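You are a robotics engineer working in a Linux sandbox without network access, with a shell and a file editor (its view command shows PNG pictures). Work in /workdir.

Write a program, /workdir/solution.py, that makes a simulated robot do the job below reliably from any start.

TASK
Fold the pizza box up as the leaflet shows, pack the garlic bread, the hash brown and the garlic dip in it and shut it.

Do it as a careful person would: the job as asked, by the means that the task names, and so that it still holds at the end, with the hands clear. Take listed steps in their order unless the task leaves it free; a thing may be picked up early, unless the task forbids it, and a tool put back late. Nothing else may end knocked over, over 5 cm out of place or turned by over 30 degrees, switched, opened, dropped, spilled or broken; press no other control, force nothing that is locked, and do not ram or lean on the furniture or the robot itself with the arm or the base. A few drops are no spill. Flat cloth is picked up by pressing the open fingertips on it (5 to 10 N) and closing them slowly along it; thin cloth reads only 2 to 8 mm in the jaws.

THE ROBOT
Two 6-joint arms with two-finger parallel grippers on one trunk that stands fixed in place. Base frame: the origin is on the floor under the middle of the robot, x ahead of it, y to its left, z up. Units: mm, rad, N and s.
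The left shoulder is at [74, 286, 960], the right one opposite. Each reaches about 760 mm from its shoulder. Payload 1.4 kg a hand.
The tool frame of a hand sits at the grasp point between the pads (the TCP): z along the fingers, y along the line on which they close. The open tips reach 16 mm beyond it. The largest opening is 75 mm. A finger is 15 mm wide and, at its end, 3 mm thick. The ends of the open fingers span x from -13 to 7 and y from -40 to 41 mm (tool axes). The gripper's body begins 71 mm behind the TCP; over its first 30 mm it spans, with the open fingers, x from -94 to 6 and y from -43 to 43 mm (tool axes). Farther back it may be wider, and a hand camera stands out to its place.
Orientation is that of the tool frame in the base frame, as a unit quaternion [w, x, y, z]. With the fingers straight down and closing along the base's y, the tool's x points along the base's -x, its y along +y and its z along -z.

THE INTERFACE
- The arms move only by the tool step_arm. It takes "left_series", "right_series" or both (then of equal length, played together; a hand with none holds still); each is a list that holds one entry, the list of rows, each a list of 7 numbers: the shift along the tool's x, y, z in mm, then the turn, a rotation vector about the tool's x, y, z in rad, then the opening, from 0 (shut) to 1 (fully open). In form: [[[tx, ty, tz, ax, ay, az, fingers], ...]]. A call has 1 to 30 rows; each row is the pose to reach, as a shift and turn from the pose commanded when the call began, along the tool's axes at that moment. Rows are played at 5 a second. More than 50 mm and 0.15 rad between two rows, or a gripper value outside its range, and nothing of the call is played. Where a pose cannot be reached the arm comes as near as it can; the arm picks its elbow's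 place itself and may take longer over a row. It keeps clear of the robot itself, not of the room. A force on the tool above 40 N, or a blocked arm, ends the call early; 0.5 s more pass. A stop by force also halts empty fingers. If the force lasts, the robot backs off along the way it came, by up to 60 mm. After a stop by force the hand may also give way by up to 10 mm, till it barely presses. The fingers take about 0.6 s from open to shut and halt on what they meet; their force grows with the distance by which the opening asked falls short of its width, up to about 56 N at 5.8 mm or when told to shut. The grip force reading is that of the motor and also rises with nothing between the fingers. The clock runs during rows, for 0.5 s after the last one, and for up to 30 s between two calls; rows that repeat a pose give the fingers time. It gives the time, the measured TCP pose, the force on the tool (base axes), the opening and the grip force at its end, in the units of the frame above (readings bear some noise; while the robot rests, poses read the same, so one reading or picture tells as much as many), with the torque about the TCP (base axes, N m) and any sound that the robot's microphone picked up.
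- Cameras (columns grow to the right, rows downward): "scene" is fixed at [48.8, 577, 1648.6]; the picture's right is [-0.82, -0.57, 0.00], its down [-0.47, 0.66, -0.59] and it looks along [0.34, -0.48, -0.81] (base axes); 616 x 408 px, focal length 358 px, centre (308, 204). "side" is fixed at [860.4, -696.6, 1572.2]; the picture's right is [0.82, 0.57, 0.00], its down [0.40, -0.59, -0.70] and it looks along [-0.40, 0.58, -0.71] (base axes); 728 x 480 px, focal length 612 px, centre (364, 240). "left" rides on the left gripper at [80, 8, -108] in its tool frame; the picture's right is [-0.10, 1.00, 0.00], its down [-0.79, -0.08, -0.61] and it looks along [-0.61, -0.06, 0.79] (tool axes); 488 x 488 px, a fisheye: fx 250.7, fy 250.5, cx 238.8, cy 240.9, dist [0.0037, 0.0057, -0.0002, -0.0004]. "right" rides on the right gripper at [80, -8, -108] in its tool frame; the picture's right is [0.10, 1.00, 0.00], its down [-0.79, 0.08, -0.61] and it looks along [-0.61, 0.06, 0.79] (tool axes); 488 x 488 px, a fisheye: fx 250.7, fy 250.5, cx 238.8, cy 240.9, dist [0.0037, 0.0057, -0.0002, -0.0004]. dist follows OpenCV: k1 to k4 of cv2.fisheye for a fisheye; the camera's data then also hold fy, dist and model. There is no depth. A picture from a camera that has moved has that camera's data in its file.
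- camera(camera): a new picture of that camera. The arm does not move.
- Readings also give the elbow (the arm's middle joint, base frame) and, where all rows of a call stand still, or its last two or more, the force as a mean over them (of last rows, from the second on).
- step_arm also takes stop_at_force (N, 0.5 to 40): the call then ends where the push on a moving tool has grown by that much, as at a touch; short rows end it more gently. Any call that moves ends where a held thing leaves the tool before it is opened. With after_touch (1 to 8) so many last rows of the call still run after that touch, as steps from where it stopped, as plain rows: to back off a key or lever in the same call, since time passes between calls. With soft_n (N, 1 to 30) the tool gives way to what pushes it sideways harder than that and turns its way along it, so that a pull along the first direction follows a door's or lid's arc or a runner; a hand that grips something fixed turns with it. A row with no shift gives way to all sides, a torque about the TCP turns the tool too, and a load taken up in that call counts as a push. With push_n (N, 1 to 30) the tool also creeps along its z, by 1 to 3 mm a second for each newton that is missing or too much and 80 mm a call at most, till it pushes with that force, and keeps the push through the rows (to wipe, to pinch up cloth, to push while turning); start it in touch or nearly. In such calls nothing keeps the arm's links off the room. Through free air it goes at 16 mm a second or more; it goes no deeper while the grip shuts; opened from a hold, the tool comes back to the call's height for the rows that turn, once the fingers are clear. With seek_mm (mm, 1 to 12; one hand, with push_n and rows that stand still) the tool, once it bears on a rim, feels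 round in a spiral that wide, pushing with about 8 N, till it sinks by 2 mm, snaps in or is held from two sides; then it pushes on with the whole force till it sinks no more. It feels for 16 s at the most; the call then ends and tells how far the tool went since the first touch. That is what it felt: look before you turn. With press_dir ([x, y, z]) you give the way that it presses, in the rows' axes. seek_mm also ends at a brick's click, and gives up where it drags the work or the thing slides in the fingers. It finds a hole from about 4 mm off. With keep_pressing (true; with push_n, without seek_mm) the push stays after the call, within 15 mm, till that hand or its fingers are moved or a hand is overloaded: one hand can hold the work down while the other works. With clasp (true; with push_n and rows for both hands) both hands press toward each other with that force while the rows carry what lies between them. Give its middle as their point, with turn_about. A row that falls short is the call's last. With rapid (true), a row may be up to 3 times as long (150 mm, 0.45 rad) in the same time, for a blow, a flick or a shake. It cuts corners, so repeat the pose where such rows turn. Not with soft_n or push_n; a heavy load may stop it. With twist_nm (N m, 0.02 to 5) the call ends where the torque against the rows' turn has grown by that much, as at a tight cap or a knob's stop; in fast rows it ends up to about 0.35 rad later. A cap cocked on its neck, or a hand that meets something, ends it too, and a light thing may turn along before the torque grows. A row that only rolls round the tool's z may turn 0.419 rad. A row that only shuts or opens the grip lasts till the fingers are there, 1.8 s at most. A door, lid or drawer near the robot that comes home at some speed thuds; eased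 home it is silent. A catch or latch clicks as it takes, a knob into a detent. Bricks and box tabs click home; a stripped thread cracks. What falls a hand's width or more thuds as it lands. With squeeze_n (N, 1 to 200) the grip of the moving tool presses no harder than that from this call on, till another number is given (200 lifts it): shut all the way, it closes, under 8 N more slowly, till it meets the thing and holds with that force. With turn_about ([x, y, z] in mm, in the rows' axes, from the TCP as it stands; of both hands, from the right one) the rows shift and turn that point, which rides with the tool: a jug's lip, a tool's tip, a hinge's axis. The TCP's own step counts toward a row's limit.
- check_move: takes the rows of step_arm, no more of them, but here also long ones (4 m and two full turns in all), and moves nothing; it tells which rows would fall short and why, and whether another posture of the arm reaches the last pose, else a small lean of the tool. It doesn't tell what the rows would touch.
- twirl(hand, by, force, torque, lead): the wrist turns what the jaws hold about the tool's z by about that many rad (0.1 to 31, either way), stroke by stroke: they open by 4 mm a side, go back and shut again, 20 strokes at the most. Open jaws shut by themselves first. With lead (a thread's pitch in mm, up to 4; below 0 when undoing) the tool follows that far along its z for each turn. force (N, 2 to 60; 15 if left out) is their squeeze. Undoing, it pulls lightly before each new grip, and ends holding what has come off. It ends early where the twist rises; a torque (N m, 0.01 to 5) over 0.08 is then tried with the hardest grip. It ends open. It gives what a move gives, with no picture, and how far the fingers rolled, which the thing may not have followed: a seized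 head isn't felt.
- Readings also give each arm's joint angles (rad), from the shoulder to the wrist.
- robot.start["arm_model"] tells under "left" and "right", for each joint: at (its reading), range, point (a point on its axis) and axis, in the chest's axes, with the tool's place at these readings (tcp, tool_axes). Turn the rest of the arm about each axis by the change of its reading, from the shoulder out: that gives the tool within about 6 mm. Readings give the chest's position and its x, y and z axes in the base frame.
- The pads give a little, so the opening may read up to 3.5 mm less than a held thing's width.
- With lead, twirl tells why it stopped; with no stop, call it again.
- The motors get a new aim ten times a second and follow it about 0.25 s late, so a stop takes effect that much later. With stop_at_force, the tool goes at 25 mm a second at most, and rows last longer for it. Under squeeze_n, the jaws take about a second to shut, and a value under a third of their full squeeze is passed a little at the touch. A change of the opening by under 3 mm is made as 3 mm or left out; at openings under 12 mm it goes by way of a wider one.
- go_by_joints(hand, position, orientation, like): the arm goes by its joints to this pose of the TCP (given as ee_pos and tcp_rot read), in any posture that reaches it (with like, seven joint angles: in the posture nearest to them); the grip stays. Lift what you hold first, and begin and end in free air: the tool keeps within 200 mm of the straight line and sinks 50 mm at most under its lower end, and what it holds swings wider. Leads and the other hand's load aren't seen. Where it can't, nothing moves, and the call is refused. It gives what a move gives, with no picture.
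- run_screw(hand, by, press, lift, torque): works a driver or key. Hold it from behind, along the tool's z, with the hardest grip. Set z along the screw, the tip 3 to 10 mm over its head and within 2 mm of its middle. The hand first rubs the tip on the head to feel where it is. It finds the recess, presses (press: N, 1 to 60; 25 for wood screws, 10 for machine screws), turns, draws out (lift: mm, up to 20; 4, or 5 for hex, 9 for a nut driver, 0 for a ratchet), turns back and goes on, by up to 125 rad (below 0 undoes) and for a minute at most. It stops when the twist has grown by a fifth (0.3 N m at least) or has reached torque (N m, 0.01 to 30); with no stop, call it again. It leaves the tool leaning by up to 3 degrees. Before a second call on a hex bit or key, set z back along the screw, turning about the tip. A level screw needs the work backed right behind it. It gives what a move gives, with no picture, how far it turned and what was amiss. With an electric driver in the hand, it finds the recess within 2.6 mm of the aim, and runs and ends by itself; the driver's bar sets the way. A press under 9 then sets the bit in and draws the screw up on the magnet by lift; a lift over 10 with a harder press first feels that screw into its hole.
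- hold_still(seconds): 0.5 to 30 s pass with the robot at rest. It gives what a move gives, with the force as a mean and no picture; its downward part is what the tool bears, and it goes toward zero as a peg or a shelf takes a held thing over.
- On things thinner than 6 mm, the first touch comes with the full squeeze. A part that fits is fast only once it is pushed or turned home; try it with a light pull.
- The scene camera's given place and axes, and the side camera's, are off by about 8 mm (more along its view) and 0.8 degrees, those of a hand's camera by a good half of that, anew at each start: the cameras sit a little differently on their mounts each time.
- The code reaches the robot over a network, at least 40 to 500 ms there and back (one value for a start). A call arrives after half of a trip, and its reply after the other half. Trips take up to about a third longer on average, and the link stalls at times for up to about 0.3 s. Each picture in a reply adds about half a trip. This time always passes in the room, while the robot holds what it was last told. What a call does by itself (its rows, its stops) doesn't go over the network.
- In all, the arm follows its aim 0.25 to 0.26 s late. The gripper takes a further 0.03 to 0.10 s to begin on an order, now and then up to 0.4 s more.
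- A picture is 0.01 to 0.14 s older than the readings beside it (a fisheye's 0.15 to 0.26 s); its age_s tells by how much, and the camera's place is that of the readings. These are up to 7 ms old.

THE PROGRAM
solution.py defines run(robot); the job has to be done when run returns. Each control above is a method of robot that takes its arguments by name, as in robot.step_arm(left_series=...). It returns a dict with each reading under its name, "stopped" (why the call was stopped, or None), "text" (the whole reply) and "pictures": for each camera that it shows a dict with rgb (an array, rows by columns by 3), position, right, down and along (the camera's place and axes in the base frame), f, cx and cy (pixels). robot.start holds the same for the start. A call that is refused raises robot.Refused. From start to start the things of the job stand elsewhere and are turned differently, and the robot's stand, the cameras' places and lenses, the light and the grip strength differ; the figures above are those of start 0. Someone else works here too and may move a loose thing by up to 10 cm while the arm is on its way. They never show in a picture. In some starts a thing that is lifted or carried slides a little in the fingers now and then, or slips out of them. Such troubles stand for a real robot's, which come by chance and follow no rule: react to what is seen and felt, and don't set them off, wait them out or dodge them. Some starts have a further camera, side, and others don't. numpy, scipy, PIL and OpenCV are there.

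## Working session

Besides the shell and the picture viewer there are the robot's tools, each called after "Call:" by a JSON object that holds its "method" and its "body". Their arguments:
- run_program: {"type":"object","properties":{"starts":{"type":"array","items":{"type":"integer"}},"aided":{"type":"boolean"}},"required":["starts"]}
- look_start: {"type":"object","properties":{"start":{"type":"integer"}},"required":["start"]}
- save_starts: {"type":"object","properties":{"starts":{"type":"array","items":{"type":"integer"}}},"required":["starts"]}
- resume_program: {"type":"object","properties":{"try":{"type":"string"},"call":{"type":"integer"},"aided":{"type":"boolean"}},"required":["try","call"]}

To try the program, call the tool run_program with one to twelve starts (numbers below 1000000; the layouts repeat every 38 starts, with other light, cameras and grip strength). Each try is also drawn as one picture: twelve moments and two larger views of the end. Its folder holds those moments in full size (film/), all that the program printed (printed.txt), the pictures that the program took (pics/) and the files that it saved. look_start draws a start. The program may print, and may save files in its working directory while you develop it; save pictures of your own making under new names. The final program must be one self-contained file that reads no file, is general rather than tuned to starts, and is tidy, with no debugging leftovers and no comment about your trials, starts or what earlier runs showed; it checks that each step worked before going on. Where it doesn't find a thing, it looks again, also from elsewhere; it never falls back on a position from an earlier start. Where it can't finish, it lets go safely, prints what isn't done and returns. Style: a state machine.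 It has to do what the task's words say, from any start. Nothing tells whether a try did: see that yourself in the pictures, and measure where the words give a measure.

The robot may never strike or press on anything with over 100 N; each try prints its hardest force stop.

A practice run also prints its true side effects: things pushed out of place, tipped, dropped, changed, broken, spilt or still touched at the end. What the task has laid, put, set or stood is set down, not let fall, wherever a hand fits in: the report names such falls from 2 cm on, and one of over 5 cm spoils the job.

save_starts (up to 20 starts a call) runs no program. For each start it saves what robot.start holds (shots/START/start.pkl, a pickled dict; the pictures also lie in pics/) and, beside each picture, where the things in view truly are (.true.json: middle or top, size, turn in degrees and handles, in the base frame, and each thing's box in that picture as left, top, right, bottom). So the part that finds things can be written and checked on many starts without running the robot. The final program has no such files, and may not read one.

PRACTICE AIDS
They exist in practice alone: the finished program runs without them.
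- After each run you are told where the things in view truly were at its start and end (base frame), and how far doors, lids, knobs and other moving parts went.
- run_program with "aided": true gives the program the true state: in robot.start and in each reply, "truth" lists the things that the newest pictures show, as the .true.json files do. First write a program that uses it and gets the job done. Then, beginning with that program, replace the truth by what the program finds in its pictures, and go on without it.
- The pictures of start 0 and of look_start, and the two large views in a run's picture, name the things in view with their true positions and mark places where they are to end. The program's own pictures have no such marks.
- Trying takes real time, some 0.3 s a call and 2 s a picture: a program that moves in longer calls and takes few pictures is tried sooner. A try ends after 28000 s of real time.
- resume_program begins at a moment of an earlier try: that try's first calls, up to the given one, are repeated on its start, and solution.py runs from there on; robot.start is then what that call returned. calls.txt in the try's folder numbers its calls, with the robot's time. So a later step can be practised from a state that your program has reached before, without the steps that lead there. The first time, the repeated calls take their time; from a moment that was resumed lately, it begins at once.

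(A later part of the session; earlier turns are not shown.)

```bash
cd /workdir; cat old/x_common.py; cat old/x_new.py
```

```text
def cloud(b,without=()):
    T=b.robot.truth; P=[apply(pose(T[n]['centre'],turn(Z,T[n]['yaw'])),lattice(*[np.linspace(-a/2,a/2,6) for a in T[n]['size']])) for n in('garlic bread','hash brown','garlic dip') if n in T]
    return np.vstack([TRUNK,box_cloud(b.belief.box(),b.belief.folds,without)]+P)
def travel(b,h,goal,opening=OPEN,without=()):
    now=b.tool(h); C=cloud(b,without); ch=b.chains[h]; need=min(12,clearance(ch,now,b.width(h),C)-2,clearance(ch,goal,opening,C)-2)
    def over(T,top,out): return pose(out*unit((T[:3,3]-ch.points[0])*[1,1,0])+max(0,top-T[2,3])*Z)@T
    ways=[[]]
    for top in np.arange(min(now[2,3],goal[2,3])+30,1120,30):
        ways+=[[over(now,top,o1),over(goal,top,o2)] for o1,o2 in((0,0),(0,50),(50,0),(50,50),(0,-50),(-50,0),(-50,50),(50,-50),(100,100),(-50,-50))]
    for vias in ways:
        if vias and ch.slack(np.array(vias)).min()<0.05: continue
        P=[now,*vias,goal]; W=[b.width(h)]+[opening]*2
        if all(clearance(ch,way(k),w,C)>need for way,w in ((ch.sweep(p,q),w) for p,q,w in zip(P,P[1:],W)) for k in np.linspace(0.06,.94,10)): break
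    else: raise Failed('no way')
    b.trace(h,[Stop(p,None if k==0 and vias else opening,swing=True) for k,p in enumerate(P[1:])]+[Stop(goal)])
def rate(b,h,tools,widths,C):
    s=b.chains[h].slack(np.array([b.belief.order(h,t) for t in tools])).min()
    return min(s*100,min(clearance(b.chains[h],t,w,C) for t,w in zip(tools,np.broadcast_to(widths,len(tools)))))
def sync(b,spy,h='left'):
    if b.belief.tilt:
        b.picture(h); b.picture('scene'); b.belief.folds.update(spy.folds()); t=spy.truth['pizza box']; b.belief.reset('box',[*t['centre'][:2],t['yaw']],np.diag([1,1,.2])); b.belief.tilt=t['tilt']; return
    b.belief.folds.update(spy.folds()); t=spy.truth['pizza box']; b.belief.reset('box',[*t['centre'][:2],t['yaw']],np.diag([9,9,1.])); F=dev_look(b,h,say=False)
    t=spy.truth['pizza box']; e=b.belief.part('box')-[*t['centre'][:2],t['yaw']]
    if abs(e).max()>3: print('(boxerr',e,')',end='')
    if abs(e).max()>5: b.belief.reset('box',[*t['centre'][:2],t['yaw']],np.diag([1,1,.2]))
def ear_lift(B,name,flip,top=42):
    """stops of the stroke that lifts a flat ear"""
    J=Jaws(B,name,0,flip); J.corner=J.corner-4*SIGNS[name[-1]]*B[:3,0]
    L=(162.7 if 'front' in name else 158.3)-EAR_V
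    return J,L
def do_ear_lift(b,spy,h,name,flip,top=42,squeeze=8,press=15):
    J,L=ear_lift(b.belief.box(),name,flip); travel(b,h,J.stop(0,10,75,60).tool); sync(b,spy,h); J,L=ear_lift(b.belief.box(),name,flip)
    inset=WIDEST-6-L; w=inset+L-1; st=J.stop
    b.trace(h,[st(-3.5,inset,w+7,9,opening=OPEN),st(-3.5,inset,w+7,5),st(-3.5,inset,w+7,0,2,rows=2),st(-3.5,inset,w,0,2,opening=w*JAW,rows=2),st(-3.5,inset,w,0,press,rows=2),st(-3.5,inset,w,0,press,opening=0,rows=3)],squeeze_n=squeeze)
    pass
    def between(r):
        a=math.asin(min(1,(inset*sind(r)+2)/L)); return inset*cosd(r)+L*math.cos(a)
    b.trace(h,[st(r,inset,between(r),0,press) for r in [0,4,8,*np.linspace(14,top,5)]]+[st(top,inset,between(top),0,press)],squeeze_n=squeeze)
    print(' bent %.0f'%spy.folds()[name],end='')
    b.trace(h,[st(top,inset,WIDEST,3,0,opening=OPEN,rows=2),st(top*.7,inset+5,WIDEST,12),st(0,inset+10,WIDEST,50)])
    sync(b,spy,h); print(' ->',spy.show(name))
def edge_tool(B,name,ear,side,flip):
    sg=SIGNS[name[-1]]; way=-1 if 'front' in name else 1
    flat=at_tip([sg*126.5,way*(EAR_V+33*cosd(ear)),5.5],tool_axes(-Z,flip*Y))
    return B@panel_poses({'side'+name[-1]:side})['side'+name[-1]]@flat
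def edge_stops(B,name,a,s,flip,top,via,end):
    up=np.linspace(s,top,1+math.ceil((top-s)/6))[1:]; st=[Stop(edge_tool(blend(B,via,(k+1)/len(up)),name,a,r,flip),push=-5*Z) for k,r in enumerate(up)]
    back=[Stop(edge_tool(blend(via,end,(k+1)/6),name,a,r,flip)) for k,r in enumerate(np.linspace(top,top*.59,7)[1:])]; T=back[-1].tool
    return st,back+[Stop(T),Stop(T,66),Stop(backed(T,20)),Stop(raised(backed(T,40),30))]
def do_edge_turn(b,spy,h,name,flip,top,via,end):
    side='side'+name[-1]; a=spy.folds()[name]; s=spy.folds()[side]
    T=lambda r:edge_tool(b.belief.box(),name,a,r,flip)
    travel(b,h,backed(T(s),60),66); sync(b,spy,h)
    b.trace(h,[Stop(backed(T(s),15)),Stop(T(s),rows=2),Stop(T(s),0)],squeeze_n=45)
    print(' edge w%.1f'%b.width(h),end='')
    st,back=edge_stops(b.belief.box(),name,a,s,flip,top,via,end)
    b.trace(h,st+st[-1:]*2); wait(b,5); print(' bent',spy.show(name,side),'w%.1f'%b.width(h),end='')
    b.trace(h,back)
    sync(b,spy,h); print(' ->',spy.show(name,side))
def side_tool(B,side,angle,v,flip,s=14,lean=0):
    sg=SIGNS[side[-1]]; return pinch_tool(B,{side:angle},side,(sg*(SIDE_U+s),v),(-sg*cosd(lean),-sind(lean)),flip)
def wait(b,s): b.reply=b.robot.hold_still(seconds=s)
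class Hold:
    """a panel pinched by its faces, its crease lying at `level`"""
    def __init__(s,b,h,axis,level=TABLE+CARD/2):
        s.b,s.h=b,h; T=s.T=b.tool(h); s.axis=unit(np.cross(Z,T[:3,1])); s.axis*=np.sign(s.axis@axis)
        up=unit(np.cross(s.axis,T[:3,1])); up*=np.sign(up[2]); tip=apply(T,TIP); s.depth=(tip[2]-level)/up[2]
        s.pivot=tip-up*s.depth; s.angle=math.degrees(math.atan2(up[2],up@np.cross(Z,s.axis)))
    def slid(s,way): s.T=pose(way)@s.T; s.pivot=s.pivot+way
    def tool(s,a): return about(s.pivot,turn(s.axis,a-s.angle))@s.T
    def arc(s,a0,a1,press=0): return [Stop(s.tool(a),push=-press*Z) for a in np.linspace(a0,a1,1+math.ceil(abs(a1-a0)/7.5))[1:]]
def entry_tool(B,side,now,first,v,flip,width=56,length=WALL):
    """the open hand, leaning to `first`, round a panel that stands at `now`: the outer fingertip just over the table"""
    T=side_tool(B,side,first,v,flip,0); out=B[:3,:3]@np.cross(Z,PANELS[side].axis); n=T[:3,1]*np.sign(T[:3,1]@out)
    far=length*sind(first-now)+CARD/2+6; s=max(10,((far+2)*cosd(first)+2)/sind(first))
    return pose(n*(far-finger_offset(width))-s*T[:3,2])@T
def level(x,y,yaw): return pose([x,y,TABLE],turn(Z,yaw))
def turn_stops(tool,B,first,top,via,end,loose):
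    def moved(A,C,k): return blend(A,C,min(1,k))@inverse(B)
    up=np.linspace(first,top,1+math.ceil((top-first)/7))[1:]; st=[Stop(moved(B,via,1.25*(k+1)/len(up))@tool(a),push=-2*Z) for k,a in enumerate(up)]
    down=np.linspace(top,loose,8)[1:]; back=[Stop(moved(via,end,(k+1)/7)@tool(a)) for k,a in enumerate(down)]
    return st,back+[Stop(back[-1].tool),Stop(back[-1].tool,56),Stop(backed(back[-1].tool,65))]
def do_side_turn(b,spy,h,side,v,flip,first,top,via,end,loose):
    now=spy.folds()[side]; T=lambda:entry_tool(b.belief.box(),side,now,first,v,flip); ears=['front ear'+side[-1],'back ear'+side[-1]]
    travel(b,h,backed(T(),55),56); sync(b,spy,h); B=b.belief.box()
    b.trace(h,[Stop(backed(T(),15)),Stop(T(),rows=2),Stop(T(),30,rows=2),Stop(T(),0)],squeeze_n=14); print(' w%.0f'%b.width(h),spy.show(side),end='')
    G=side_tool(B,side,first,v,flip,35); b.trace(h,[Stop(G,rows=3),Stop(G,rows=2)],squeeze_n=25); print(' w%.0f'%b.width(h),spy.show(side),end=''); b.trace(h,[Stop(G,rows=3)],squeeze_n=200)
    H=Hold(b,h,B[:3,:3]@PANELS[side].axis)
    print(' pinch w%.1f a%.0f s%.0f'%(b.width(h),H.angle,H.depth),end='')
    st,back=turn_stops(H.tool,B,H.angle,top,via,end,loose)
    b.trace(h,st+st[-1:]*2); wait(b,12 if side=='side+' else 6); print(' bent',spy.show(side),end='')
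    b.trace(h,back); b.belief.reset('box',[*end[:2,3],heading(end)],np.diag([100,100,4.]))
    sync(b,spy,h); print(' ->',spy.show(side,*ears))
def flatten_stops(B,name,along,flip,length,angles,press,inset=None):
    J=Jaws(B,name,along,flip); inset=length+9; out=[]
    for a in angles:
        face=lambda s:np.array([s*cosd(a)+1.5*sind(a)+inset,s*sind(a)-1.5*cosd(a)-1.5])
        o=face(length-12); roll=math.degrees(math.atan2(o[1],o[0]))*np.interp(a,[75,105],[0.1,1]); n=np.array([cosd(roll),sind(roll)])
        gap=min(WIDEST,max(o@n,face(length)@n)); out.append(J.stop(roll,inset,gap,0,press,opening=gap*JAW))
    return out
def lagged(stops):
    ws=[s.opening for s in stops]; last=Stop(stops[-1].tool,ws[-1],stops[-1].push,stops[-1].tip)
    for s,w in zip(stops[1:],ws): s.opening=w
    return stops+[last]
def do_flatten(b,spy,h,name,length=WALL,top=168,alongs=(0,),without=()):
    B=b.belief.box(); A=[75,85,92,99,106,114,122,130,138,146,154,161,top]
    s,(f,al)=best(b,h,[(f,al) for f in(1,-1) for al in alongs],lambda f,al:[(o.tool,o.opening) for o in flatten_stops(B,name,al,f,length,[75,110,135,top],0)],[name,*without]); print('flatten',name,f,al,'%.0f'%s,end='')
    T=lambda:flatten_stops(b.belief.box(),name,al,f,length,[75],0)[0].tool
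    travel(b,h,raised(T(),62),OPEN); sync(b,spy,h); B=b.belief.box(); st=lagged(flatten_stops(B,name,al,f,length,A,20))
    b.trace(h,[Stop(raised(T(),8),pace=30),Stop(T(),push=-8*Z)]+st[:1]+st+st[-1:]*9,squeeze_n=200); print(' flat',spy.show(name,*without),'w%.1f g%.0f'%(b.width(h),b.reply[h+'_gripper_force']),b.load(h)[:3],end='')
    st=lagged(flatten_stops(B,name,al,f,length,A[::-2],14))
    b.trace(h,st+[Stop(raised(T(),62))]); sync(b,spy,h); print(' ->',spy.show(name,*without))
def do_drag(b,spy,h,goal,spot=(0,0)):
    G=pose([*goal[:2],TABLE],turn(Z,goal[2]))
    for k in range(3):
        B=b.belief.box(); M=G@inverse(B); way=G[:3,3]-B[:3,3]
        if np.linalg.norm(way)<12 and abs(heading(M))<4: break
        at=apply(B,[*spot,CARD]); out=unit((at+way/2-b.chains[h].points[0])*[1,1,0]); T=at_tip(at,turn(Z,-heading(M)/2)@tool_axes(-Z,-out))
        travel(b,h,raised(T,50),OPEN); F=-10*Z+3.5*unit(way)*min(1,np.linalg.norm(way)/10)
        b.trace(h,[Stop(raised(T,8)),Stop(T,push=-10*Z,rows=2),Stop(M@T,push=F,pace=20,rows=3),Stop(M@T,push=F,rows=2),Stop(M@T,push=-8*Z),Stop(raised(M@T,80))])
        sync(b,spy,h); print(' drag',spy.show('x'))
def best(b,h,options,poses,without):
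    C=cloud(b,without); sc=[(rate(b,h,*zip(*poses(*o)),C),o) for o in options]
    if max(sc)[0]<3 and globals().get('WHY'): print('\n  why',max(sc)[1],[(round(b.chains[h].slack([t])[0]*100),round(clearance(b.chains[h],t,w,C))) for t,w in poses(*max(sc)[1])])
    return max(sc)
def lift_ear(b,spy,h,end):
    name='front ear'+end
    for k in range(3):
        B=b.belief.box()
        if spy.folds()[name]>12: return
        def p1(f): J,L=ear_lift(B,name,f); return [(J.stop(r,10,70).tool,70) for r in(0,20,44)]
        s,(f,)=best(b,h,[(1,),(-1,)],p1,[name]); print(name,f,'%.0f'%s,end=''); do_ear_lift(b,spy,h,name,f)
def start_side(b,spy,h,end):
    side='side'+end; name='front ear'+end; B=b.belief.box()
    via,goal={'+':(level(385,300,0),level(330,300,0)),'-':(level(335,330,0),level(380,310,0))}[end]
    for top in range(64,40,-3):
        s,(f,)=best(b,h,[(1,),(-1,)],lambda f:[(edge_tool(B,name,20,0,f),44)]+[(o.tool,44) for o in sum(edge_stops(B,name,20,0,f,top,via,goal),[])],[name,side,'back ear'+end,'side+','side-','front ear+','front ear-'])
        if s>3: break
    print('edge',f,top,'%.0f'%s,end=''); do_edge_turn(b,spy,h,name,f,top,via,goal); spy.mark('edge'+end)
def fold_side(b,spy,h,end):
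    side='side'+end; name='front ear'+end; B=b.belief.box(); a=spy.folds()[side]
    if a<20: raise Failed('edge')
    via,goal,loose={'+':(level(415,330,0),level(420,300,0),100),'-':(level(360,300,0),level(380,255,-4),80)}[end]
    for first,top in sorted([(a+m,t) for m in(32,36,40,44,48) for t in((153,151,148) if end=='+' else (136,132))],key=lambda o:o[0]/4-o[1]):
        s,(f,)=best(b,h,[(1,),(-1,)],lambda f:[(backed(entry_tool(B,side,a,first,-70,f),55),56),(entry_tool(B,side,a,first,-70,f),56)]+[(o.tool,3) for o in sum(turn_stops(lambda r:side_tool(B,side,r,-70,f,36),B,first,top,via,goal,loose),[])],[side,name,'back ear'+end,'side+','front ear+','back ear+','side-','front ear-','back ear-'])
        if s>2: break
    print('turn',f,'%.0f'%first,top,'%.0f'%s,end=''); do_side_turn(b,spy,h,side,-70,f,first,top,via,goal,loose); spy.mark(side)
PARK={'left':pose([250,480,960],tool_axes(-Z,-X)),'right':pose([250,-400,960],tool_axes(-Z,-X))}
def park(b,h): travel(b,h,PARK[h])
def wall_tool(B,folds,side,v,flip,s=22):
    return side_tool(B,side,np.clip(folds[side],84,90),v,flip,s)
def grab_wall(b,spy,h,side,v,goals=()):
    B=b.belief.box(); F=spy.folds()
    s,(f,)=best(b,h,[(1,),(-1,)],lambda f:[(wall_tool(G,F,side,v,f),30) for G in (B,*goals)]+[(backed(wall_tool(G,F,side,v,f),60),36) for G in (B,*goals)],[side]); print('grab',side,f,'%.0f'%s,end='')
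    travel(b,h,backed(wall_tool(B,F,side,v,f),60),36); sync(b,spy,h); T=wall_tool(b.belief.box(),F,side,v,f)
    b.trace(h,[Stop(T,pace=25),Stop(T),Stop(T,0)],squeeze_n=30); print(' w%.1f'%b.width(h),end='')
    return inverse(b.belief.box())@T
def do_carry(b,spy,h,side,v,goal):
    G=pose([*goal[:2],TABLE],turn(Z,goal[2])); K=grab_wall(b,spy,h,side,v,[G]); B=b.belief.box()
    b.trace(h,[Stop(raised(B@K,4)),Stop(raised(G@K,4),pace=25),Stop(G@K,rows=2),Stop(G@K,36),Stop(backed(G@K,60))]); sync(b,spy,h); print(' carried',spy.show(side))
def calibrate_right(b,spy):
    h='right'; B=b.belief.box(); foot=b.chains[h].points[0]; b.belief.folds.update(spy.folds())
    for k,(p,roll,tilt,lean) in enumerate((((0,-190,150),0,25,0),((-40,-170,130),60,20,15),((-40,-170,130),-60,20,-15),((-30,-120,110),0,45,0))):
        p=apply(B,p); out=unit((p-foot)*[1,1,0]); R=tool_axes(turn(np.cross(out,Z),tilt)@turn(out,lean)@-Z,turn(Z,roll)@-out)
        if b.chains[h].slack([at_tip(p,R)])[0]<0.02: print('skip',h,k); continue
        b.trace(h,[Stop(at_tip(p,R),swing=True),Stop(at_tip(p,R))])
        if k==0: b.belief.reset(h,*fit_mount(b.picture(h),b.mounts[h]))
        dev_look(b,h,say=False)
def front_tool(B,angle,u,flip,s): return pinch_tool(B,{'front':angle},'front',(u,FRONT_V-s),(0,1),flip)
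def do_front_up(b,spy,top=84):
    K=grab_wall(b,spy,'left','side-',45); B=b.belief.box(); u=-45; e=18; h='right'
    L=lambda r:about(apply(B,[WING_EDGE_U,0,0]),turn(B[:3,1],r))@B
    s,(f,)=best(b,h,[(1,),(-1,)],lambda f:[(front_tool(L(17),e,u,f,38),60),(backed(front_tool(L(17),e,u,f,38),85),60)]+[(front_tool(B,a,u,f,38),10) for a in(40,60,top)]+[(backed(front_tool(B,50,u,f,38),90),36)],['front','top','inner','front ear-']); print(' front',f,'%.0f'%s)
    T=front_tool(L(17),e,u,f,38); E=pose(L(17)[:3,2]*-12)@T
    travel(b,h,raised(backed(E,80),40),66)
    b.trace('left',[Stop(L(r)@K) for r in(3,6,9,12,15,17,17)]); b.picture(h); print(' lifted',spy.show('front','side-'))
    b.trace(h,[Stop(backed(E,80)),Stop(backed(E,6),pace=20),Stop(backed(E,6))]); b.picture(h); print(' under',spy.show('front','top','inner'),b.load(h)[:3])
    b.trace(h,[Stop(blend(E,T,.5),45),Stop(T,22),Stop(T,12),Stop(T,0)],squeeze_n=200); print(' w%.1f'%b.width(h),spy.show('front','top','inner'),b.load(h)[:3])
    b.trace('left',[Stop(L(17)@K,36),Stop(backed(L(17)@K,60)),Stop(pose([0,80,40])@backed(L(17)@K,60))])
    st=[Stop(front_tool(L(r),a,u,f,38)) for r,a in((14,22),(10,27),(6,32),(3,37),(0,42))]+[Stop(front_tool(B,a,u,f,38),push=-3*Z) for a in np.linspace(42,top,7)[1:]]
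    b.trace(h,st+st[-1:]*15); print(' bent',spy.show(),b.load(h))
    rest=KEEPS_HELD*top; G=front_tool(B,rest,u,f,38)
< truncated lines 183-216 >
...r']; say=lambda n:print(' '+n,spy.show('front','top','inner','side+','front ear+'),'w%.1f'%b.width(h),b.load(h)[:3])
    first=lambda f:roller(b.belief.box(),f,u,50,f0,t0,0,28,58,0).tool
    s,(f,)=best(b,h,[(1,),(-1,)],lambda f:[(backed(first(f),40),58),(first(f),58),(roller(B,f,u,0,90,90,90,33,10,0).tool,10),(raised(roller(B,f,u,0,90,90,90,33,10,0).tool,50),40)],['front','top','inner','front ear+','front ear-']); print('roll',f,'%.0f'%s)
    travel(b,h,backed(first(f),40),58); sync(b,spy,h); B=b.belief.box(); R=lambda *a,**k:roller(B,f,u,*a,**k)
    b.trace(h,[Stop(first(f),pace=25)]+[R(50-10*k,f0+(90-f0)*k,t0+(88-t0)*k**2,0,28+5*k,58-5*k,1+3*k) for k in np.linspace(0,1,9)[1:]]+[R(40,90,88,0,33,53,4)],gripping=False,squeeze_n=200); b.picture(h); say('up')
    b.trace(h,[R(l,90,90,a,33,w,p) for l,a,w,p in((34,8,48,8),(28,17,44,11),(22,27,39,11),(16,37,35,10),(10,47,30,9),(5,57,25,8),(0,65,20,7),(0,65,20,7))],gripping=False); b.picture(h); say('down')
    T=R(0,90,90,90,33,9.4,0).tool
    b.trace(h,[Stop(T,14,push=-3*Z),Stop(T,0,push=-3*Z,rows=5)],gripping=False); b.picture(h); say('shut'); spy.mark('shut')
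    b.trace(h,[Stop(T,24,rows=2)],gripping=False); say('open')
    W=pose(25*B[:3,1])@T; b.trace(h,[Stop(W,OPEN,rows=2),Stop(raised(W,55))],gripping=False); b.trace('left',[Stop(P,rows=2),Stop(P,36),Stop(backed(P,70))]); sync(b,spy,h); say('->')
def ear(b,spy,name,peak=150,h='left',press=8):
    sg=SIGNS[name[-1]]; way=-1 if 'front' in name else 1; side='side'+name[-1]; now=spy.folds()[name]; s0=spy.folds()[side]
    s0=np.clip(s0,84,92)
    def tool(a,f,B,s=88): return pinch_tool(B,{side:s,name:a},name,(sg*128,way*(EAR_V+45)),(-sg,0),f)
    true=now; now=max(now,8)
    def entry(f,B): return at_tip(apply(tool(true,f,B,spy.folds()[side]),TIP),tool(now,f,B,s0)[:3,:3])
    C=cloud(b,[name,side]); B=b.belief.box()
    def score(c): return rate(b,h,[backed(entry(c[0],B),60),entry(c[0],B)]+[tool(a,c[0],B) for a in np.linspace(now,c[1],6)],[40,40]+[5]*6,C)
    for top in (peak,peak-6,peak-12,132,120,100):
        c=max([(f,top) for f in(1,-1)],key=score)
        if score(c)>3: break
    print(name,c,'%.0f'%score(c),end=''); f=c[0]
    travel(b,h,backed(entry(f,B),60),40); sync(b,spy); B=b.belief.box(); mid=apply(B,[sg*SIDE_U,-way*10,0])
    def pressed(a,**k): T=tool(a,f,B); return Stop(T,push=-press*Z,tip=apply(inverse(T),mid),**k)
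    b.trace(h,[Stop(entry(f,B),pace=25),Stop(entry(f,B)),Stop(tool(now,f,B,s0),rows=2),Stop(tool(now,f,B,s0),0),pressed(now,rows=2)],squeeze_n=200); pass
    st=[pressed(a) for a in np.linspace(now,top,1+math.ceil((top-now)/7.8))[1:]]
    b.trace(h,st+st[-1:]); wait(b,8 if 'front' in name else 4); print(' bent %.0f'%spy.folds()[name],end='')
    rest=KEEPS_HELD*top
    b.trace(h,[pressed(a) for a in np.linspace(top,rest,1+math.ceil((top-rest)/7.8))[1:]]+[Stop(tool(rest,f,B,s0)),Stop(tool(rest,f,B,s0),35),Stop(backed(tool(rest,f,B,s0),60))])
    sync(b,spy); print(' ->',spy.show(name,side))
import itertools
def front_grip(u,lean,flip,depth=28): return at_tip([u,-103.2,51-depth],tool_axes([sind(lean),0,-cosd(lean)],flip*X))
def tipped(B,a): return B@about([0,BACK_V,1.5],turn(X,-a))
FRONT_PARTS=['front','top','inner','front ear+','front ear-']
def do_tip(b,spy,h='left'):
    B=b.belief.box(); x=B[0,3]
    path=lambda G,K,top,n=9:[tipped(blend(B,G,k),top*k)@K for k in np.linspace(0,1,n)]
    for top in (92,88,84,80,72):
        s,(u,lean,y,w)=best(b,h,list(itertools.product((0,50),(0,12,25),(-30,20),(0,8,15))),lambda u,lean,y,w:[(t,10) for t in [backed(B@front_grip(u,lean,-1),60)]+path(level(x+30,y,w),front_grip(u,lean,-1),top,5)],list(PANELS))
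        if s>10: break
    print('tip',top,u,lean,y,w,'%.0f'%s,end=''); K=front_grip(u,lean,-1); G=level(x+30,y,w)
    travel(b,h,backed(B@K,60),36); sync(b,spy,h); B=b.belief.box()
    b.trace(h,[Stop(B@K,pace=25),Stop(B@K),Stop(B@K,0)],squeeze_n=200); print(' w%.1f'%b.width(h),end='')
    st=[Stop(t) for t in path(G,K,top,15)[1:]]
    b.trace(h,st+st[-1:]*2); wait(b,5); print(' bent',spy.show('back','lid','top'),b.load(h)); b.picture('scene')
    b.trace(h,st[-2::-1]+[Stop(B@K,rows=2),Stop(B@K,36),Stop(backed(B@K,60))]); sync(b,spy,h); print(' ->',spy.show())
def wing_tool(B,name,back,a,lam,v,flip,r=27):
    sg=SIGNS[name[-1]]; return pinch_tool(B,{'back':back,'lid':LID[0],name:a},name,(sg*(WING_U+r),v),(-sg*sind(lam),-cosd(lam)),flip)
def flap_tool(B,back,a,lam,u,flip,r=27): return pinch_tool(B,{'back':back,'flap':a},'flap',(u,FLAP_V+r),(cosd(lam),-sind(lam)),flip)
def swung(A,C,x_mid,tilt=20,last=20,n=16,first=0):
    """box poses on a turn from A to C, each (x, y, yaw), nearest to the robot half way"""
    A,C=np.array(A,float),np.array(C,float); P=[A+(C-A)*k for k in np.linspace(0,1,n)]
    return [placed(p[0]+(min(x_mid,p[0])-p[0])*max(0,-sind(p[2])),p[1],p[2],min(tilt,first+7*k,last+7*(n-1-k))) for k,p in enumerate(P)]
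def do_spin(b,spy,goal,x_mid=330,h='left'):
    B=b.belief.box(); A=b.belief.part('box').copy(); F=spy.folds(); K=lambda v,f:side_tool(np.eye(4),'side-',90,v,f,14)
    s,(v,f)=best(b,h,list(itertools.product((-40,-20,0,20),(1,-1))),lambda v,f:[(backed(B@K(v,f),60),36)]+[(G@K(v,f),3) for G in swung(A,goal,x_mid)],list(PANELS)); print('spin',v,f,'%.0f'%s,end=''); K=K(v,f)
    travel(b,h,backed(B@K,60),36); sync(b,spy,h); B=b.belief.box(); A=b.belief.part('box').copy()
    b.trace(h,[Stop(B@K,pace=25),Stop(B@K),Stop(B@K,0)],squeeze_n=200); print(' w%.1f'%b.width(h),end='')
    b.trace(h,[Stop(G@K) for G in swung(A,goal,x_mid)[1:]]+[Stop(placed(*goal,20)@K,push=-1*Z,rows=3)]); b.belief.reset('box',goal,np.diag([25,25,4.])); b.belief.tilt=20; b.grip=K; print(' ->',spy.show('back','side-'),b.load(h))
LID=[0]
def do_wing(b,spy,name,top=157,h='right'):
    B=b.belief.box(); F=spy.folds(); LID[0]=F['lid']; b0=F['back']; f=-SIGNS[name[-1]]
    def tools(B,lam,a0,b1,n=8): return [wing_tool(B,name,b0+(b1-b0)*min(1,1.5*k),a0+(top-a0)*k,lam,331,f) for k in np.linspace(0,1,n)]
    s,(lam,a0,b1)=best(b,h,list(itertools.product((10,),(0,),(b0,b0+8))),lambda lam,a0,b1:[(t,5) for t in [backed(tools(B,lam,a0,b1)[0],45)]+tools(B,lam,a0,b1)],['lid','flap','wing+','wing-','back']); print(name,lam,a0,'%.0f %.0f'%(b1,s),end='')
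    E=lambda:at_tip(apply(wing_tool(b.belief.box(),name,b0,F[name],lam,331,f),TIP),tools(b.belief.box(),lam,a0,b1)[0][:3,:3])
    travel(b,h,backed(E(),75),50); sync(b,spy,h); F=spy.folds(); b1+=F['back']-b0; b0=F['back']; LID[0]=F['lid']; B=b.belief.box(); T=tools(B,lam,a0,b1,22)
    b.trace(h,[Stop(E(),pace=25),Stop(E()),Stop(T[0],20),Stop(T[0],0,rows=2)],squeeze_n=200); print(' w%.1f'%b.width(h),spy.show(name,'back','flap'),end='')
    b.trace(h,[Stop(t) for t in T[1:]+T[-1:]*2]); wait(b,10); print(' bent',spy.show(name,'back','lid','flap','side-'),'w%.1f'%b.width(h),b.load(h)); b.picture('scene'); b.picture(h)
    T=[wing_tool(B,name,b1+(b0-b1)*k,top+(.6*top-top)*k,lam,331,f) for k in np.linspace(0,1,9)[1:]]
    b.trace(h,[Stop(t) for t in T+T[-1:]]+[Stop(T[-1],24),Stop(backed(T[-1],80))]); sync(b,spy,h); print(' ->',spy.show(name,'back','lid','flap','side-'))
FOOD={'garlic bread':(104,49,21),'hash brown':(76,48,18),'garlic dip':(53,53,28)}
def food_cloud(name,at):
    L,W,H=FOOD[name]; a=np.radians(np.arange(0,360,15)); p=2 if name=='garlic dip' else 3
    ring=np.c_[L/2*np.sign(np.cos(a))*abs(np.cos(a))**(2/p),W/2*np.sign(np.sin(a))*abs(np.sin(a))**(2/p)]
    return apply(at,np.vstack([np.c_[ring*k,np.full(len(ring),z)] for k,z in((1,H/3),(1,H),(.5,H))]))
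def food_grip(tilt,cant,shift):
    """tool in the frame of the food (origin under its middle, x its length): the jaws close along y"""
    R=turn(X,cant)@turn(Y,-tilt)@tool_axes(-Z,-X); low=4+4*abs(sind(tilt))+25*abs(sind(cant))
    return at_tip([shift+(0.5*(14-low)*math.tan(math.radians(tilt))),0,low],R)
def food_options(name):
    round_=name=='garlic dip'
    for tilt,cant,shift,spin in itertools.product((0,12,22,30,38),(0,-9,9),(0,-18) if name=='garlic bread' else (0,),range(0,360,20) if round_ else [m+k for m in(0,-14,14,-27,27) for k in(0,180)]):
        mis=0 if round_ else abs((spin+90)%180-90)
        yield abs(tilt-20)/10+abs(cant)/2+abs(shift)/6+mis/3,spin,food_grip(tilt,cant,shift)
def do_unspin(b,spy,goal,x_mid=330,h='left'):
    A=b.belief.part('box').copy(); A[2]=A[2]%360-360; K=b.grip; G=level(*goal)
    b.trace(h,[Stop(P@K) for P in swung(A,goal,x_mid,20,0,first=20)[1:]]+[Stop(G@K,rows=2),Stop(G@K,36),Stop(backed(G@K,60))]); b.belief.tilt=0; b.belief.reset('box',goal,np.diag([25,25,4.])); sync(b,spy,h); print('unspin',spy.show('back','lid','wing+','wing-'))
def do_flap(b,spy,top=132,h='left'):
    B=b.belief.box(); F=spy.folds(); b0=F['back']; l0=F['lid']
    def tool(B,back,a,lam,u,f,r=16): return pinch_tool(B,{'back':back,'lid':l0,'flap':a},'flap',(u,FLAP_V+r),(cosd(lam),-sind(lam)),f)
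    def tools(B,lam,u,f,a0,b1,n=7): return [tool(B,b0+(b1-b0)*k,a0+(top-a0)*k,lam,u,f) for k in np.linspace(0,1,n)]
    for b1 in (b0,b0-8,b0-16,b0-24):
        s,(lam,u,f,a0)=best(b,h,list(itertools.product((90,70,50),(-40,0),(1,-1),(0,20))),lambda lam,u,f,a0:[(t,5) for t in [backed(tools(B,lam,u,f,a0,b1)[0],60)]+tools(B,lam,u,f,a0,b1)],['lid','flap','wing+','wing-','back'])
        if s>8: break
    print('flap',lam,u,f,a0,'%.0f %.0f'%(b1,s),end='')
    E=lambda:at_tip(apply(tool(b.belief.box(),b0,0,lam,u,f),TIP),tools(b.belief.box(),lam,u,f,a0,b1)[0][:3,:3])
    travel(b,h,backed(E(),60),56); sync(b,spy,h); B=b.belief.box(); T=tools(B,lam,u,f,a0,b1,19)
    b.trace(h,[Stop(E(),pace=25),Stop(E()),Stop(T[0],20),Stop(T[0],0,rows=2)],squeeze_n=200); print(' w%.1f'%b.width(h),spy.show('flap','back'),end='')
    b.trace(h,[Stop(t) for t in T[1:]+T[-1:]*2]); wait(b,6); print(' bent',spy.show('flap','back','lid','wing+','wing-'),'w%.1f'%b.width(h),b.load(h)); b.picture('scene')
    T=[tool(B,b1+(b0-b1)*k,top+(.59*top-top)*k,lam,u,f) for k in np.linspace(0,1,8)[1:]]
    b.trace(h,[Stop(t) for t in T+T[-1:]]+[Stop(T[-1],40),Stop(backed(T[-1],55))]); sync(b,spy,h); print(' ->',spy.show('flap','back','lid','wing+','wing-'))
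SLOT={'garlic bread':(42,5),'hash brown':(-42,42),'garlic dip':(-42,-40)}
def do_food(b,spy,name,h='right'):
    def at(k): t=spy.truth[k]; return pose([*t['centre'][:2],t['foot_top_z'][0]],turn(Z,t['yaw']))
    B=b.belief.box(); ch=b.chains[h]; C=np.vstack([TRUNK,box_cloud(B,b.belief.folds)]+[food_cloud(j,at(j)) for j in FOOD if j!=name]); W=FOOD[name][1]
    def plan():
        for cost,spin,K in sorted(food_options(name),key=lambda o:o[0]):
            P=at(name)@pose(axes=turn(Z,spin))@K
            if ch.slack(np.array([P,raised(P,70)])).min()<.1 or clearance(ch,P,70,C)<4: continue
            for w in (90,75,105,60) if name!='garlic dip' else (90,70,110,50,30):
                Q=B@pose([*SLOT[name],3],turn(Z,w))@K
                if ch.slack(np.array([Q,raised(Q,65)])).min()>.1 and clearance(ch,Q,W+12,C)>3: return P,Q
        raise Failed('no grip')
    P,Q=plan(); travel(b,h,raised(P,60),OPEN); b.picture(h)
    b.trace(h,[Stop(P,pace=20),Stop(P),Stop(P,W+12),Stop(P,0)],squeeze_n=5); print(name,'w%.1f g%.1f'%(b.width(h),b.reply[h+'_gripper_force']),end='')
    b.trace(h,[Stop(raised(P,60),pace=20),Stop(raised(Q,67),pace=30,swing=True),Stop(raised(Q,67))]); b.picture(h); print(' w%.1f'%b.width(h),spy.truth[name]['centre'],end='')
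    b.trace(h,[Stop(raised(Q,2),pace=20),Stop(raised(Q,2)),Stop(raised(Q,2),W+12,rows=2),Stop(raised(Q,65),pace=25)]); sync(b,spy,h); t=spy.truth[name]; print(' ->',apply(inverse(b.belief.box()),t['centre']),t['tilt'],spy.show('back'))
def pusher(B,back,lid,L,e,lean,roll,u=-35,force=2.0):
    P=B@panel_poses({'back':back,'lid':lid})['lid']; along=turn(B[:3,1],-lean)@(B[:3,:3]@[0,-cosd(e),-sind(e)]); R=tool_axes(along,turn(along,roll)@-B[:3,0])
    a=max(0,e-back-lid+9); rest=FLAP_V-LID_V-L+1.5
    return Stop(at_tip(apply(P,[u,LID_V+L+rest*(1-cosd(a)),-2.5-rest*sind(a)]),R),0,push=force*P[:3,2])
def push_path(b0,l0):
    P=[(b0+(88-b0)*k,l0+(14-l0)*k,182,68-20*k) for k in np.linspace(0,1,7)]+[(90,l,L,e) for l,L,e in((18,172,48),(26,160,50),(35,150,52))]
    return P,[(90,l,L,e) for l,L,e in((44,138,54),(53,128,56),(62,118,58),(71,110,60))]
def funnel(B,flip,tilt,w,down,u=0,v=-104,lift=0,**k):
    R=tool_axes(B[:3,:3]@[0,sind(tilt),-cosd(tilt)],flip*B[:3,0]); tip=TIP-np.sign(R[:,1]@B[:3,1])*Y*(finger_offset(w)+1.5)
    return Stop(at_tip(apply(B,[u,v,51+lift]),R,tip),w,push=-down*Z,tip=tip,**k)
def do_shut(b,spy):
    B=b.belief.box(); F=spy.folds(); say=lambda n:print(' '+n,spy.show('back','lid','flap','wing+','wing-'),b.load('left')[:3],b.load('right')[:3])
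    s,(u,lean,f)=best(b,'right',list(itertools.product((0,-40),(0,15,25),(1,-1))),lambda u,lean,f:[(B@front_grip(u,lean,f),10),(backed(B@front_grip(u,lean,f),55),36),(funnel(B,f,32,0,0).tool,0),(funnel(B,f,21,8,0).tool,8)],FRONT_PARTS); print('hold',u,lean,f,'%.0f'%s)
    K=front_grip(u,lean,f); travel(b,'right',backed(B@K,55),36); sync(b,spy,'right'); B=b.belief.box()
    b.trace('right',[Stop(B@K,pace=25),Stop(B@K),Stop(B@K,0),Stop(B@K,push=-8*Z,rows=3)],squeeze_n=200)
    A,D=push_path(F['back'],F['lid'])
    s,(ll,roll)=best(b,'left',list(itertools.product((0,12,24),(0,180))),lambda ll,roll:[(pose(25*B[:3,1])@pusher(B,*A[0],ll,roll).tool,0)]+[(pusher(B,*p,ll,roll).tool,0) for p in A[::2]+D[::3]],list(PANELS)); print('push',ll,roll,'%.0f'%s)
    S=lambda *p,**k:pusher(B,*p,ll,roll,**k); T=S(*A[0]).tool; out=B[:3,:3]@[0,25,0]
    travel(b,'left',pose(out)@T,0); b.picture('left'); spy.mark('ready')
    b.trace('left',[S(*p) for p in A[:7]+A[6:7]],gripping=False); b.picture('left'); say('up')
    b.trace('left',[S(*p) for p in A[7:]+A[-1:]],gripping=False); b.picture('scene'); say('A')
    b.trace('right',[Stop(B@K,rows=2),Stop(B@K,36),Stop(backed(B@K,45)),funnel(B,f,32,0,0,lift=15),funnel(B,f,32,0,0,lift=15)],gripping=False); sync(b,spy,'right'); B=b.belief.box()
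    b.trace('right',[funnel(B,f,32,0,0,rows=2),funnel(B,f,32,0,14,rows=3)],gripping=False); say('anchor'); print(apply(inverse(B)@b.tool('right'),TIP)); spy.mark('anchor')
    finish(b,spy,B,S,D,f,say)
def finish(b,spy,B,S,D,f,say):
    b.trace('left',[S(*p) for p in D+D[-1:]*2],gripping=False); b.picture('right'); say('D'); spy.mark('D')
    b.trace('right',[funnel(B,f,26,0,14),funnel(B,f,21,0,14),funnel(B,f,21,8,14,rows=3)],gripping=False); b.picture('right'); say('funnel')
    b.trace('left',[S(90,l,106,60,force=3) for l in (74,77,80,82,82,82)],gripping=False); b.picture('right'); say('in'); spy.mark('in')
    b.trace('right',[funnel(B,f,21,8,0,rows=2),funnel(B,f,21,8,0,v=-125,lift=12),funnel(B,f,21,8,0,v=-170,lift=70)],gripping=False); b.picture('right'); say('away')
    b.trace('left',[S(90,86,106,60,force=4),S(90,90,106,60,force=5),S(90,90,106,60,force=10),S(90,90,106,60,force=10)],gripping=False); wait(b,6); b.picture('right'); say('home')
    T=S(90,90,106,60).tool; b.trace('left',[Stop(raised(T,25),rows=2),Stop(raised(T,90))],gripping=False); wait(b,3); b.picture('right'); b.picture('scene'); say('free')
```

```bash
cd /workdir; sed -n 172,220p old/x_new.py; echo ------; cat old/src_v1/h_moves.py; ls old/src_v1
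```

```text
    T=at_tip(apply(B,[*spot,CARD]),R); travel(b,h,raised(T,60),OPEN)
    b.trace(h,[Stop(raised(T,10)),Stop(T,rows=2),Stop(T,push=-press*Z,rows=3)]); print(b.load(h)[:3]); return T
def straddle(B,flip,u,lean,v,z,w,push=0,down=0,**k):
    R=tool_axes(B[:3,:3]@[0,sind(lean),-cosd(lean)],flip*B[:3,0]); tip=TIP-np.sign(R[:,1]@B[:3,1])*Y*finger_offset(w)
    return Stop(at_tip(apply(B,[u,v,z]),R,tip),w,push=push*B[:3,1]-down*Z,tip=tip,**k)
def across_wall(B,flip,u,v,z,gap,down=0,**k):
    """vertical hand, the inner fingertip's pad at (v, z), the other pad `gap` farther out"""
    R=tool_axes(-Z,flip*B[:3,0]); tip=TIP+np.sign(R[:,1]@B[:3,1])*Y*gap/2
    return Stop(at_tip(apply(B,[u,v,z]),R,tip),gap*JAW,push=-down*Z,tip=tip,**k)
def hold_side(b,spy,h='left',side='side-',v=72,lean=20,press=8):
    B=b.belief.box(); a=spy.folds()[side]; T=lambda r,f:side_tool(b.belief.box(),side,r,f[1],f[0],24,f[2])
    s,(f,)=best(b,h,[((f,v,l),) for f in(1,-1) for v in(72,55) for l in(20,0)],lambda f:[(T(a,f),30),(T(91,f),3),(backed(T(a,f),60),36)],[side]); print('hold',f,'%.0f'%s,end='')
    travel(b,h,backed(T(a,f),60),36); sync(b,spy,h); mid=apply(B,[-SIDE_U,20,0]); P=T(91,f)
    b.trace(h,[Stop(T(a,f),pace=25),Stop(T(a,f)),Stop(T(a,f),0),Stop(P,rows=3),Stop(P,push=-press*Z,rows=3)],squeeze_n=200); print(' w%.1f'%b.width(h),spy.show('side-','side+'),b.load(h)); return P
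def roller(B,flip,u,lean,front,top,inner,along,w,force,**k):
    """the upper fingertip on the outside of the inner wall, `along` mm from its crease"""
    P=B@panel_poses({'front':front,'top':top,'inner':inner})['inner']; R=tool_axes(B[:3,:3]@[0,sind(lean),-cosd(lean)],flip*B[:3,0]); tip=TIP+np.sign(R[:,1]@B[:3,1])*Y*finger_offset(w)
    return Stop(at_tip(apply(P,[u,INNER_V-along,0]),R,tip),w,push=force*P[:3,2],tip=tip,**k)
def do_roll(b,spy,h='right',u=-15):
    P=hold_side(b,spy); spy.mark('held'); B=b.belief.box(); F=spy.folds(); f0=F['front']; t0=F['top']+F['inner']; say=lambda n:print(' '+n,spy.show('front','top','inner','side+','front ear+'),'w%.1f'%b.width(h),b.load(h)[:3])
    first=lambda f:roller(b.belief.box(),f,u,50,f0,t0,0,28,58,0).tool
    s,(f,)=best(b,h,[(1,),(-1,)],lambda f:[(backed(first(f),40),58),(first(f),58),(roller(B,f,u,0,90,90,90,33,10,0).tool,10),(raised(roller(B,f,u,0,90,90,90,33,10,0).tool,50),40)],['front','top','inner','front ear+','front ear-']); print('roll',f,'%.0f'%s)
    travel(b,h,backed(first(f),40),58); sync(b,spy,h); B=b.belief.box(); R=lambda *a,**k:roller(B,f,u,*a,**k)
    b.trace(h,[Stop(first(f),pace=25)]+[R(50-10*k,f0+(90-f0)*k,t0+(88-t0)*k**2,0,28+5*k,58-5*k,1+3*k) for k in np.linspace(0,1,9)[1:]]+[R(40,90,88,0,33,53,4)],gripping=False,squeeze_n=200); b.picture(h); say('up')
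    b.trace(h,[R(l,90,90,a,33,w,p) for l,a,w,p in((34,8,48,8),(28,17,44,11),(22,27,39,11),(16,37,35,10),(10,47,30,9),(5,57,25,8),(0,65,20,7),(0,65,20,7))],gripping=False); b.picture(h); say('down')
    T=R(0,90,90,90,33,9.4,0).tool
    b.trace(h,[Stop(T,14,push=-3*Z),Stop(T,0,push=-3*Z,rows=5)],gripping=False); b.picture(h); say('shut'); spy.mark('shut')
    b.trace(h,[Stop(T,24,rows=2)],gripping=False); say('open')
    W=pose(25*B[:3,1])@T; b.trace(h,[Stop(W,OPEN,rows=2),Stop(raised(W,55))],gripping=False); b.trace('left',[Stop(P,rows=2),Stop(P,36),Stop(backed(P,70))]); sync(b,spy,h); say('->')
def ear(b,spy,name,peak=150,h='left',press=8):
    sg=SIGNS[name[-1]]; way=-1 if 'front' in name else 1; side='side'+name[-1]; now=spy.folds()[name]; s0=spy.folds()[side]
    s0=np.clip(s0,84,92)
    def tool(a,f,B,s=88): return pinch_tool(B,{side:s,name:a},name,(sg*128,way*(EAR_V+45)),(-sg,0),f)
    true=now; now=max(now,8)
    def entry(f,B): return at_tip(apply(tool(true,f,B,spy.folds()[side]),TIP),tool(now,f,B,s0)[:3,:3])
    C=cloud(b,[name,side]); B=b.belief.box()
    def score(c): return rate(b,h,[backed(entry(c[0],B),60),entry(c[0],B)]+[tool(a,c[0],B) for a in np.linspace(now,c[1],6)],[40,40]+[5]*6,C)
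    for top in (peak,peak-6,peak-12,132,120,100):
        c=max([(f,top) for f in(1,-1)],key=score)
        if score(c)>3: break
    print(name,c,'%.0f'%score(c),end=''); f=c[0]
    travel(b,h,backed(entry(f,B),60),40); sync(b,spy); B=b.belief.box(); mid=apply(B,[sg*SIDE_U,-way*10,0])
    def pressed(a,**k): T=tool(a,f,B); return Stop(T,push=-press*Z,tip=apply(inverse(T),mid),**k)
    b.trace(h,[Stop(entry(f,B),pace=25),Stop(entry(f,B)),Stop(tool(now,f,B,s0),rows=2),Stop(tool(now,f,B,s0),0),pressed(now,rows=2)],squeeze_n=200); pass
    st=[pressed(a) for a in np.linspace(now,top,1+math.ceil((top-now)/7.8))[1:]]
    b.trace(h,st+st[-1:]); wait(b,8 if 'front' in name else 4); print(' bent %.0f'%spy.folds()[name],end='')
    rest=KEEPS_HELD*top
    b.trace(h,[pressed(a) for a in np.linspace(top,rest,1+math.ceil((top-rest)/7.8))[1:]]+[Stop(tool(rest,f,B,s0)),Stop(tool(rest,f,B,s0),35),Stop(backed(tool(rest,f,B,s0),60))])
    sync(b,spy); print(' ->',spy.show(name,side))
------


# --------------------------------------------------------------------------
# Ways of bending a crease with one hand
# --------------------------------------------------------------------------

KEEPS, KEEPS_HELD, SETTING_TIME = 0.5, 0.59, 4.0        # the share of a bend that stays, and after so many s
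JAW = 1 / (2 * finger_offset(1.0))                      # the opening read, for each mm between the pads
WIDEST = OPEN / JAW
FULL_PRESS = 27.0                                       # N; well under the force at which the arm stops


class Jaws:
    """A hand set across a crease: one fingertip, the anchor, stands on the flat card inside of it."""

    def __init__(self, box, name, along, flip):
        panel = PANELS[name]
        self.axis = box[:3, :3] @ panel.axis
        self.out = np.cross(Z, self.axis)
        self.axes = tool_axes(-Z, flip * self.axis)
        self.inner = -np.sign(self.axes[:, 1] @ self.out)
        self.corner = apply(box, panel.crease.mean(0)) + along * self.axis + CARD / 2 * Z

    def stop(self, roll, inset, between, lift=0.0, press=0.0, shove=0.0, **more):
        """Rolled inward round the anchor by `roll` degrees, with `between` mm from pad to pad."""
        tip = TIP + self.inner * between / 2 * Y
        return Stop(at_tip(self.corner - inset * self.out + lift * Z, turn(self.axis, roll) @ self.axes, tip),
                    push=-press * Z - shove * self.out, tip=tip, **more)


class Stroke:
    """The anchor holds the card down, the other pad takes the panel's free edge, and the hand rolls.

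    All hangs on friction, so the press is kept right step by step, and the squeeze is eased as the hand
    leans.  A steep panel slides up the pad and ends pinched by its faces.
    """

    def __init__(self, body, hand, jaws, length, angle):
        self.body, self.hand, self.jaws, self.angle = body, hand, jaws, angle
        span = length * cosd(angle) + CARD / 2 * sind(angle)
        self.inset = self.farthest = min(25.0, WIDEST - 6 - span)
        self.between = self.inset + span - 1
        self.flat = angle < 4.5
        self.order, self.press, self.shove = -3.5 if self.flat else -1.5 if angle < 12 else 0.0, 17.0, 0.0
        self.wanted = FULL_PRESS if angle < 18 else 22.0
        self.roll = 0.0

    def stop(self, **more):
        return self.jaws.stop(self.order, self.inset, self.between, 0, self.press, self.shove, **more)

    def anchor_inset(self):
        anchor = apply(self.body.tool(self.hand), self.body.tips(self.hand)[int(self.jaws.inner > 0)])
        return (self.jaws.corner - anchor) @ self.jaws.out

    def go(self, stops, **options):
        """Moves, then feels how far the hand has rolled, where the anchor is, and how hard it presses."""
        body, hand = self.body, self.hand
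        body.trace(hand, stops, **options)
        self.roll = math.degrees(math.asin(body.tool(hand)[:3, 2] @ self.jaws.out))
        self.between = body.width(hand) / JAW
        self.inset = np.clip(self.anchor_inset(), 0, self.farthest)
        self.press += 0.7 * np.clip(self.wanted - body.load(hand)[2], -12, 7)

    def gripping(self):
        return self.body.reply[self.hand + '_gripper_force'] > 2 and self.body.width(self.hand) > 1

    def take(self):
        """The pad is laid to the edge while the fingertips still slide; then the anchor is pressed down."""
        stop, order, inset, between = self.jaws.stop, self.order, self.inset, self.between
        wide = between + 7
        self.go([stop(order, inset, wide, 9, opening=wide * JAW), stop(order, inset, wide, 5),
                 stop(order, inset, wide, 0, 2, rows=2), stop(order, inset, between, 0, 2, opening=between * JAW, rows=2),
                 self.stop(rows=3)], squeeze_n=self.squeeze())
        self.go([self.stop(rows=2), self.stop(opening=0, rows=2)])

    def squeeze(self):
        if self.flat and self.roll < 18:
            return 18
        if self.angle < 18:
            return np.interp(self.roll, [8, 16, 24], [14, 10, 7])
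        return np.interp(self.roll, [8, 20], [10, 7])

    def roll_to(self, last):
        """Returns whether the edge is still held."""
        while self.gripping() and self.roll < last - 3 and self.order < last + 12:
            if self.roll > 0 and self.angle < 18:
                shoved = self.body.load(self.hand)[:3] @ self.jaws.out
                self.shove += np.clip(0.7 * (np.interp(self.roll, [15, 25], [7, 3]) - shoved), -3, 3)
            step = 5 if self.flat and self.roll < 18 else 8 if self.roll < 20 and self.angle < 18 else 15
            self.order += min(step, last - self.roll)
            self.go([self.stop()], squeeze_n=self.squeeze())
        return self.gripping()

    def pinch(self, last):
        """Returns whether the panel has come to lie between the pads."""
        self.order, self.inset, self.between = 0.0, 2, CARD
        self.go([self.stop(rows=9)], squeeze_n=32)
        if not 1 < self.between < 8:
            return False
        self.order, self.wanted, self.press = last + 3, 12, self.press - 10
        self.go([self.stop()])
        self.order += np.clip(last - self.roll, -8, 8)
        return True

    def hold(self):
        self.go([self.stop(rows=2), self.stop(rows=round(5 * SETTING_TIME) - 5)])

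    def release(self):
        stop, roll, inset = self.jaws.stop, self.roll, self.anchor_inset()
        wide = min(WIDEST, self.between + 45)
        self.body.trace(self.hand, [stop(roll, inset, wide, 2, 4, opening=wide * JAW, rows=2),
                                    stop(0.7 * roll, inset + 5, WIDEST, 9, opening=OPEN),
                                    stop(0, inset + 15, WIDEST, 12), stop(0, inset + 15, WIDEST, 72)])


def pinch_tool(box, folds, name, spot, inward, flip):
    """The tool pose with the fingertips on both faces of a panel, at its flat `spot`, pointing `inward`."""
    inward = unit([*inward, 0])
    flat = at_tip([*spot, CARD / 2], tool_axes(inward, flip * np.cross(Z, inward)))
    return box @ panel_poses(folds)[name] @ flat


def backed(tool, distance):
    return tool @ pose([0, 0, -distance])


def raised(tool, height):
    return pose([0, 0, height]) @ tool
a_geometry.py
b_box.py
c_vision.py
d_arm.py
e_belief.py
f_robot.py
g_space.py
h_moves.py
h_survey.py
```

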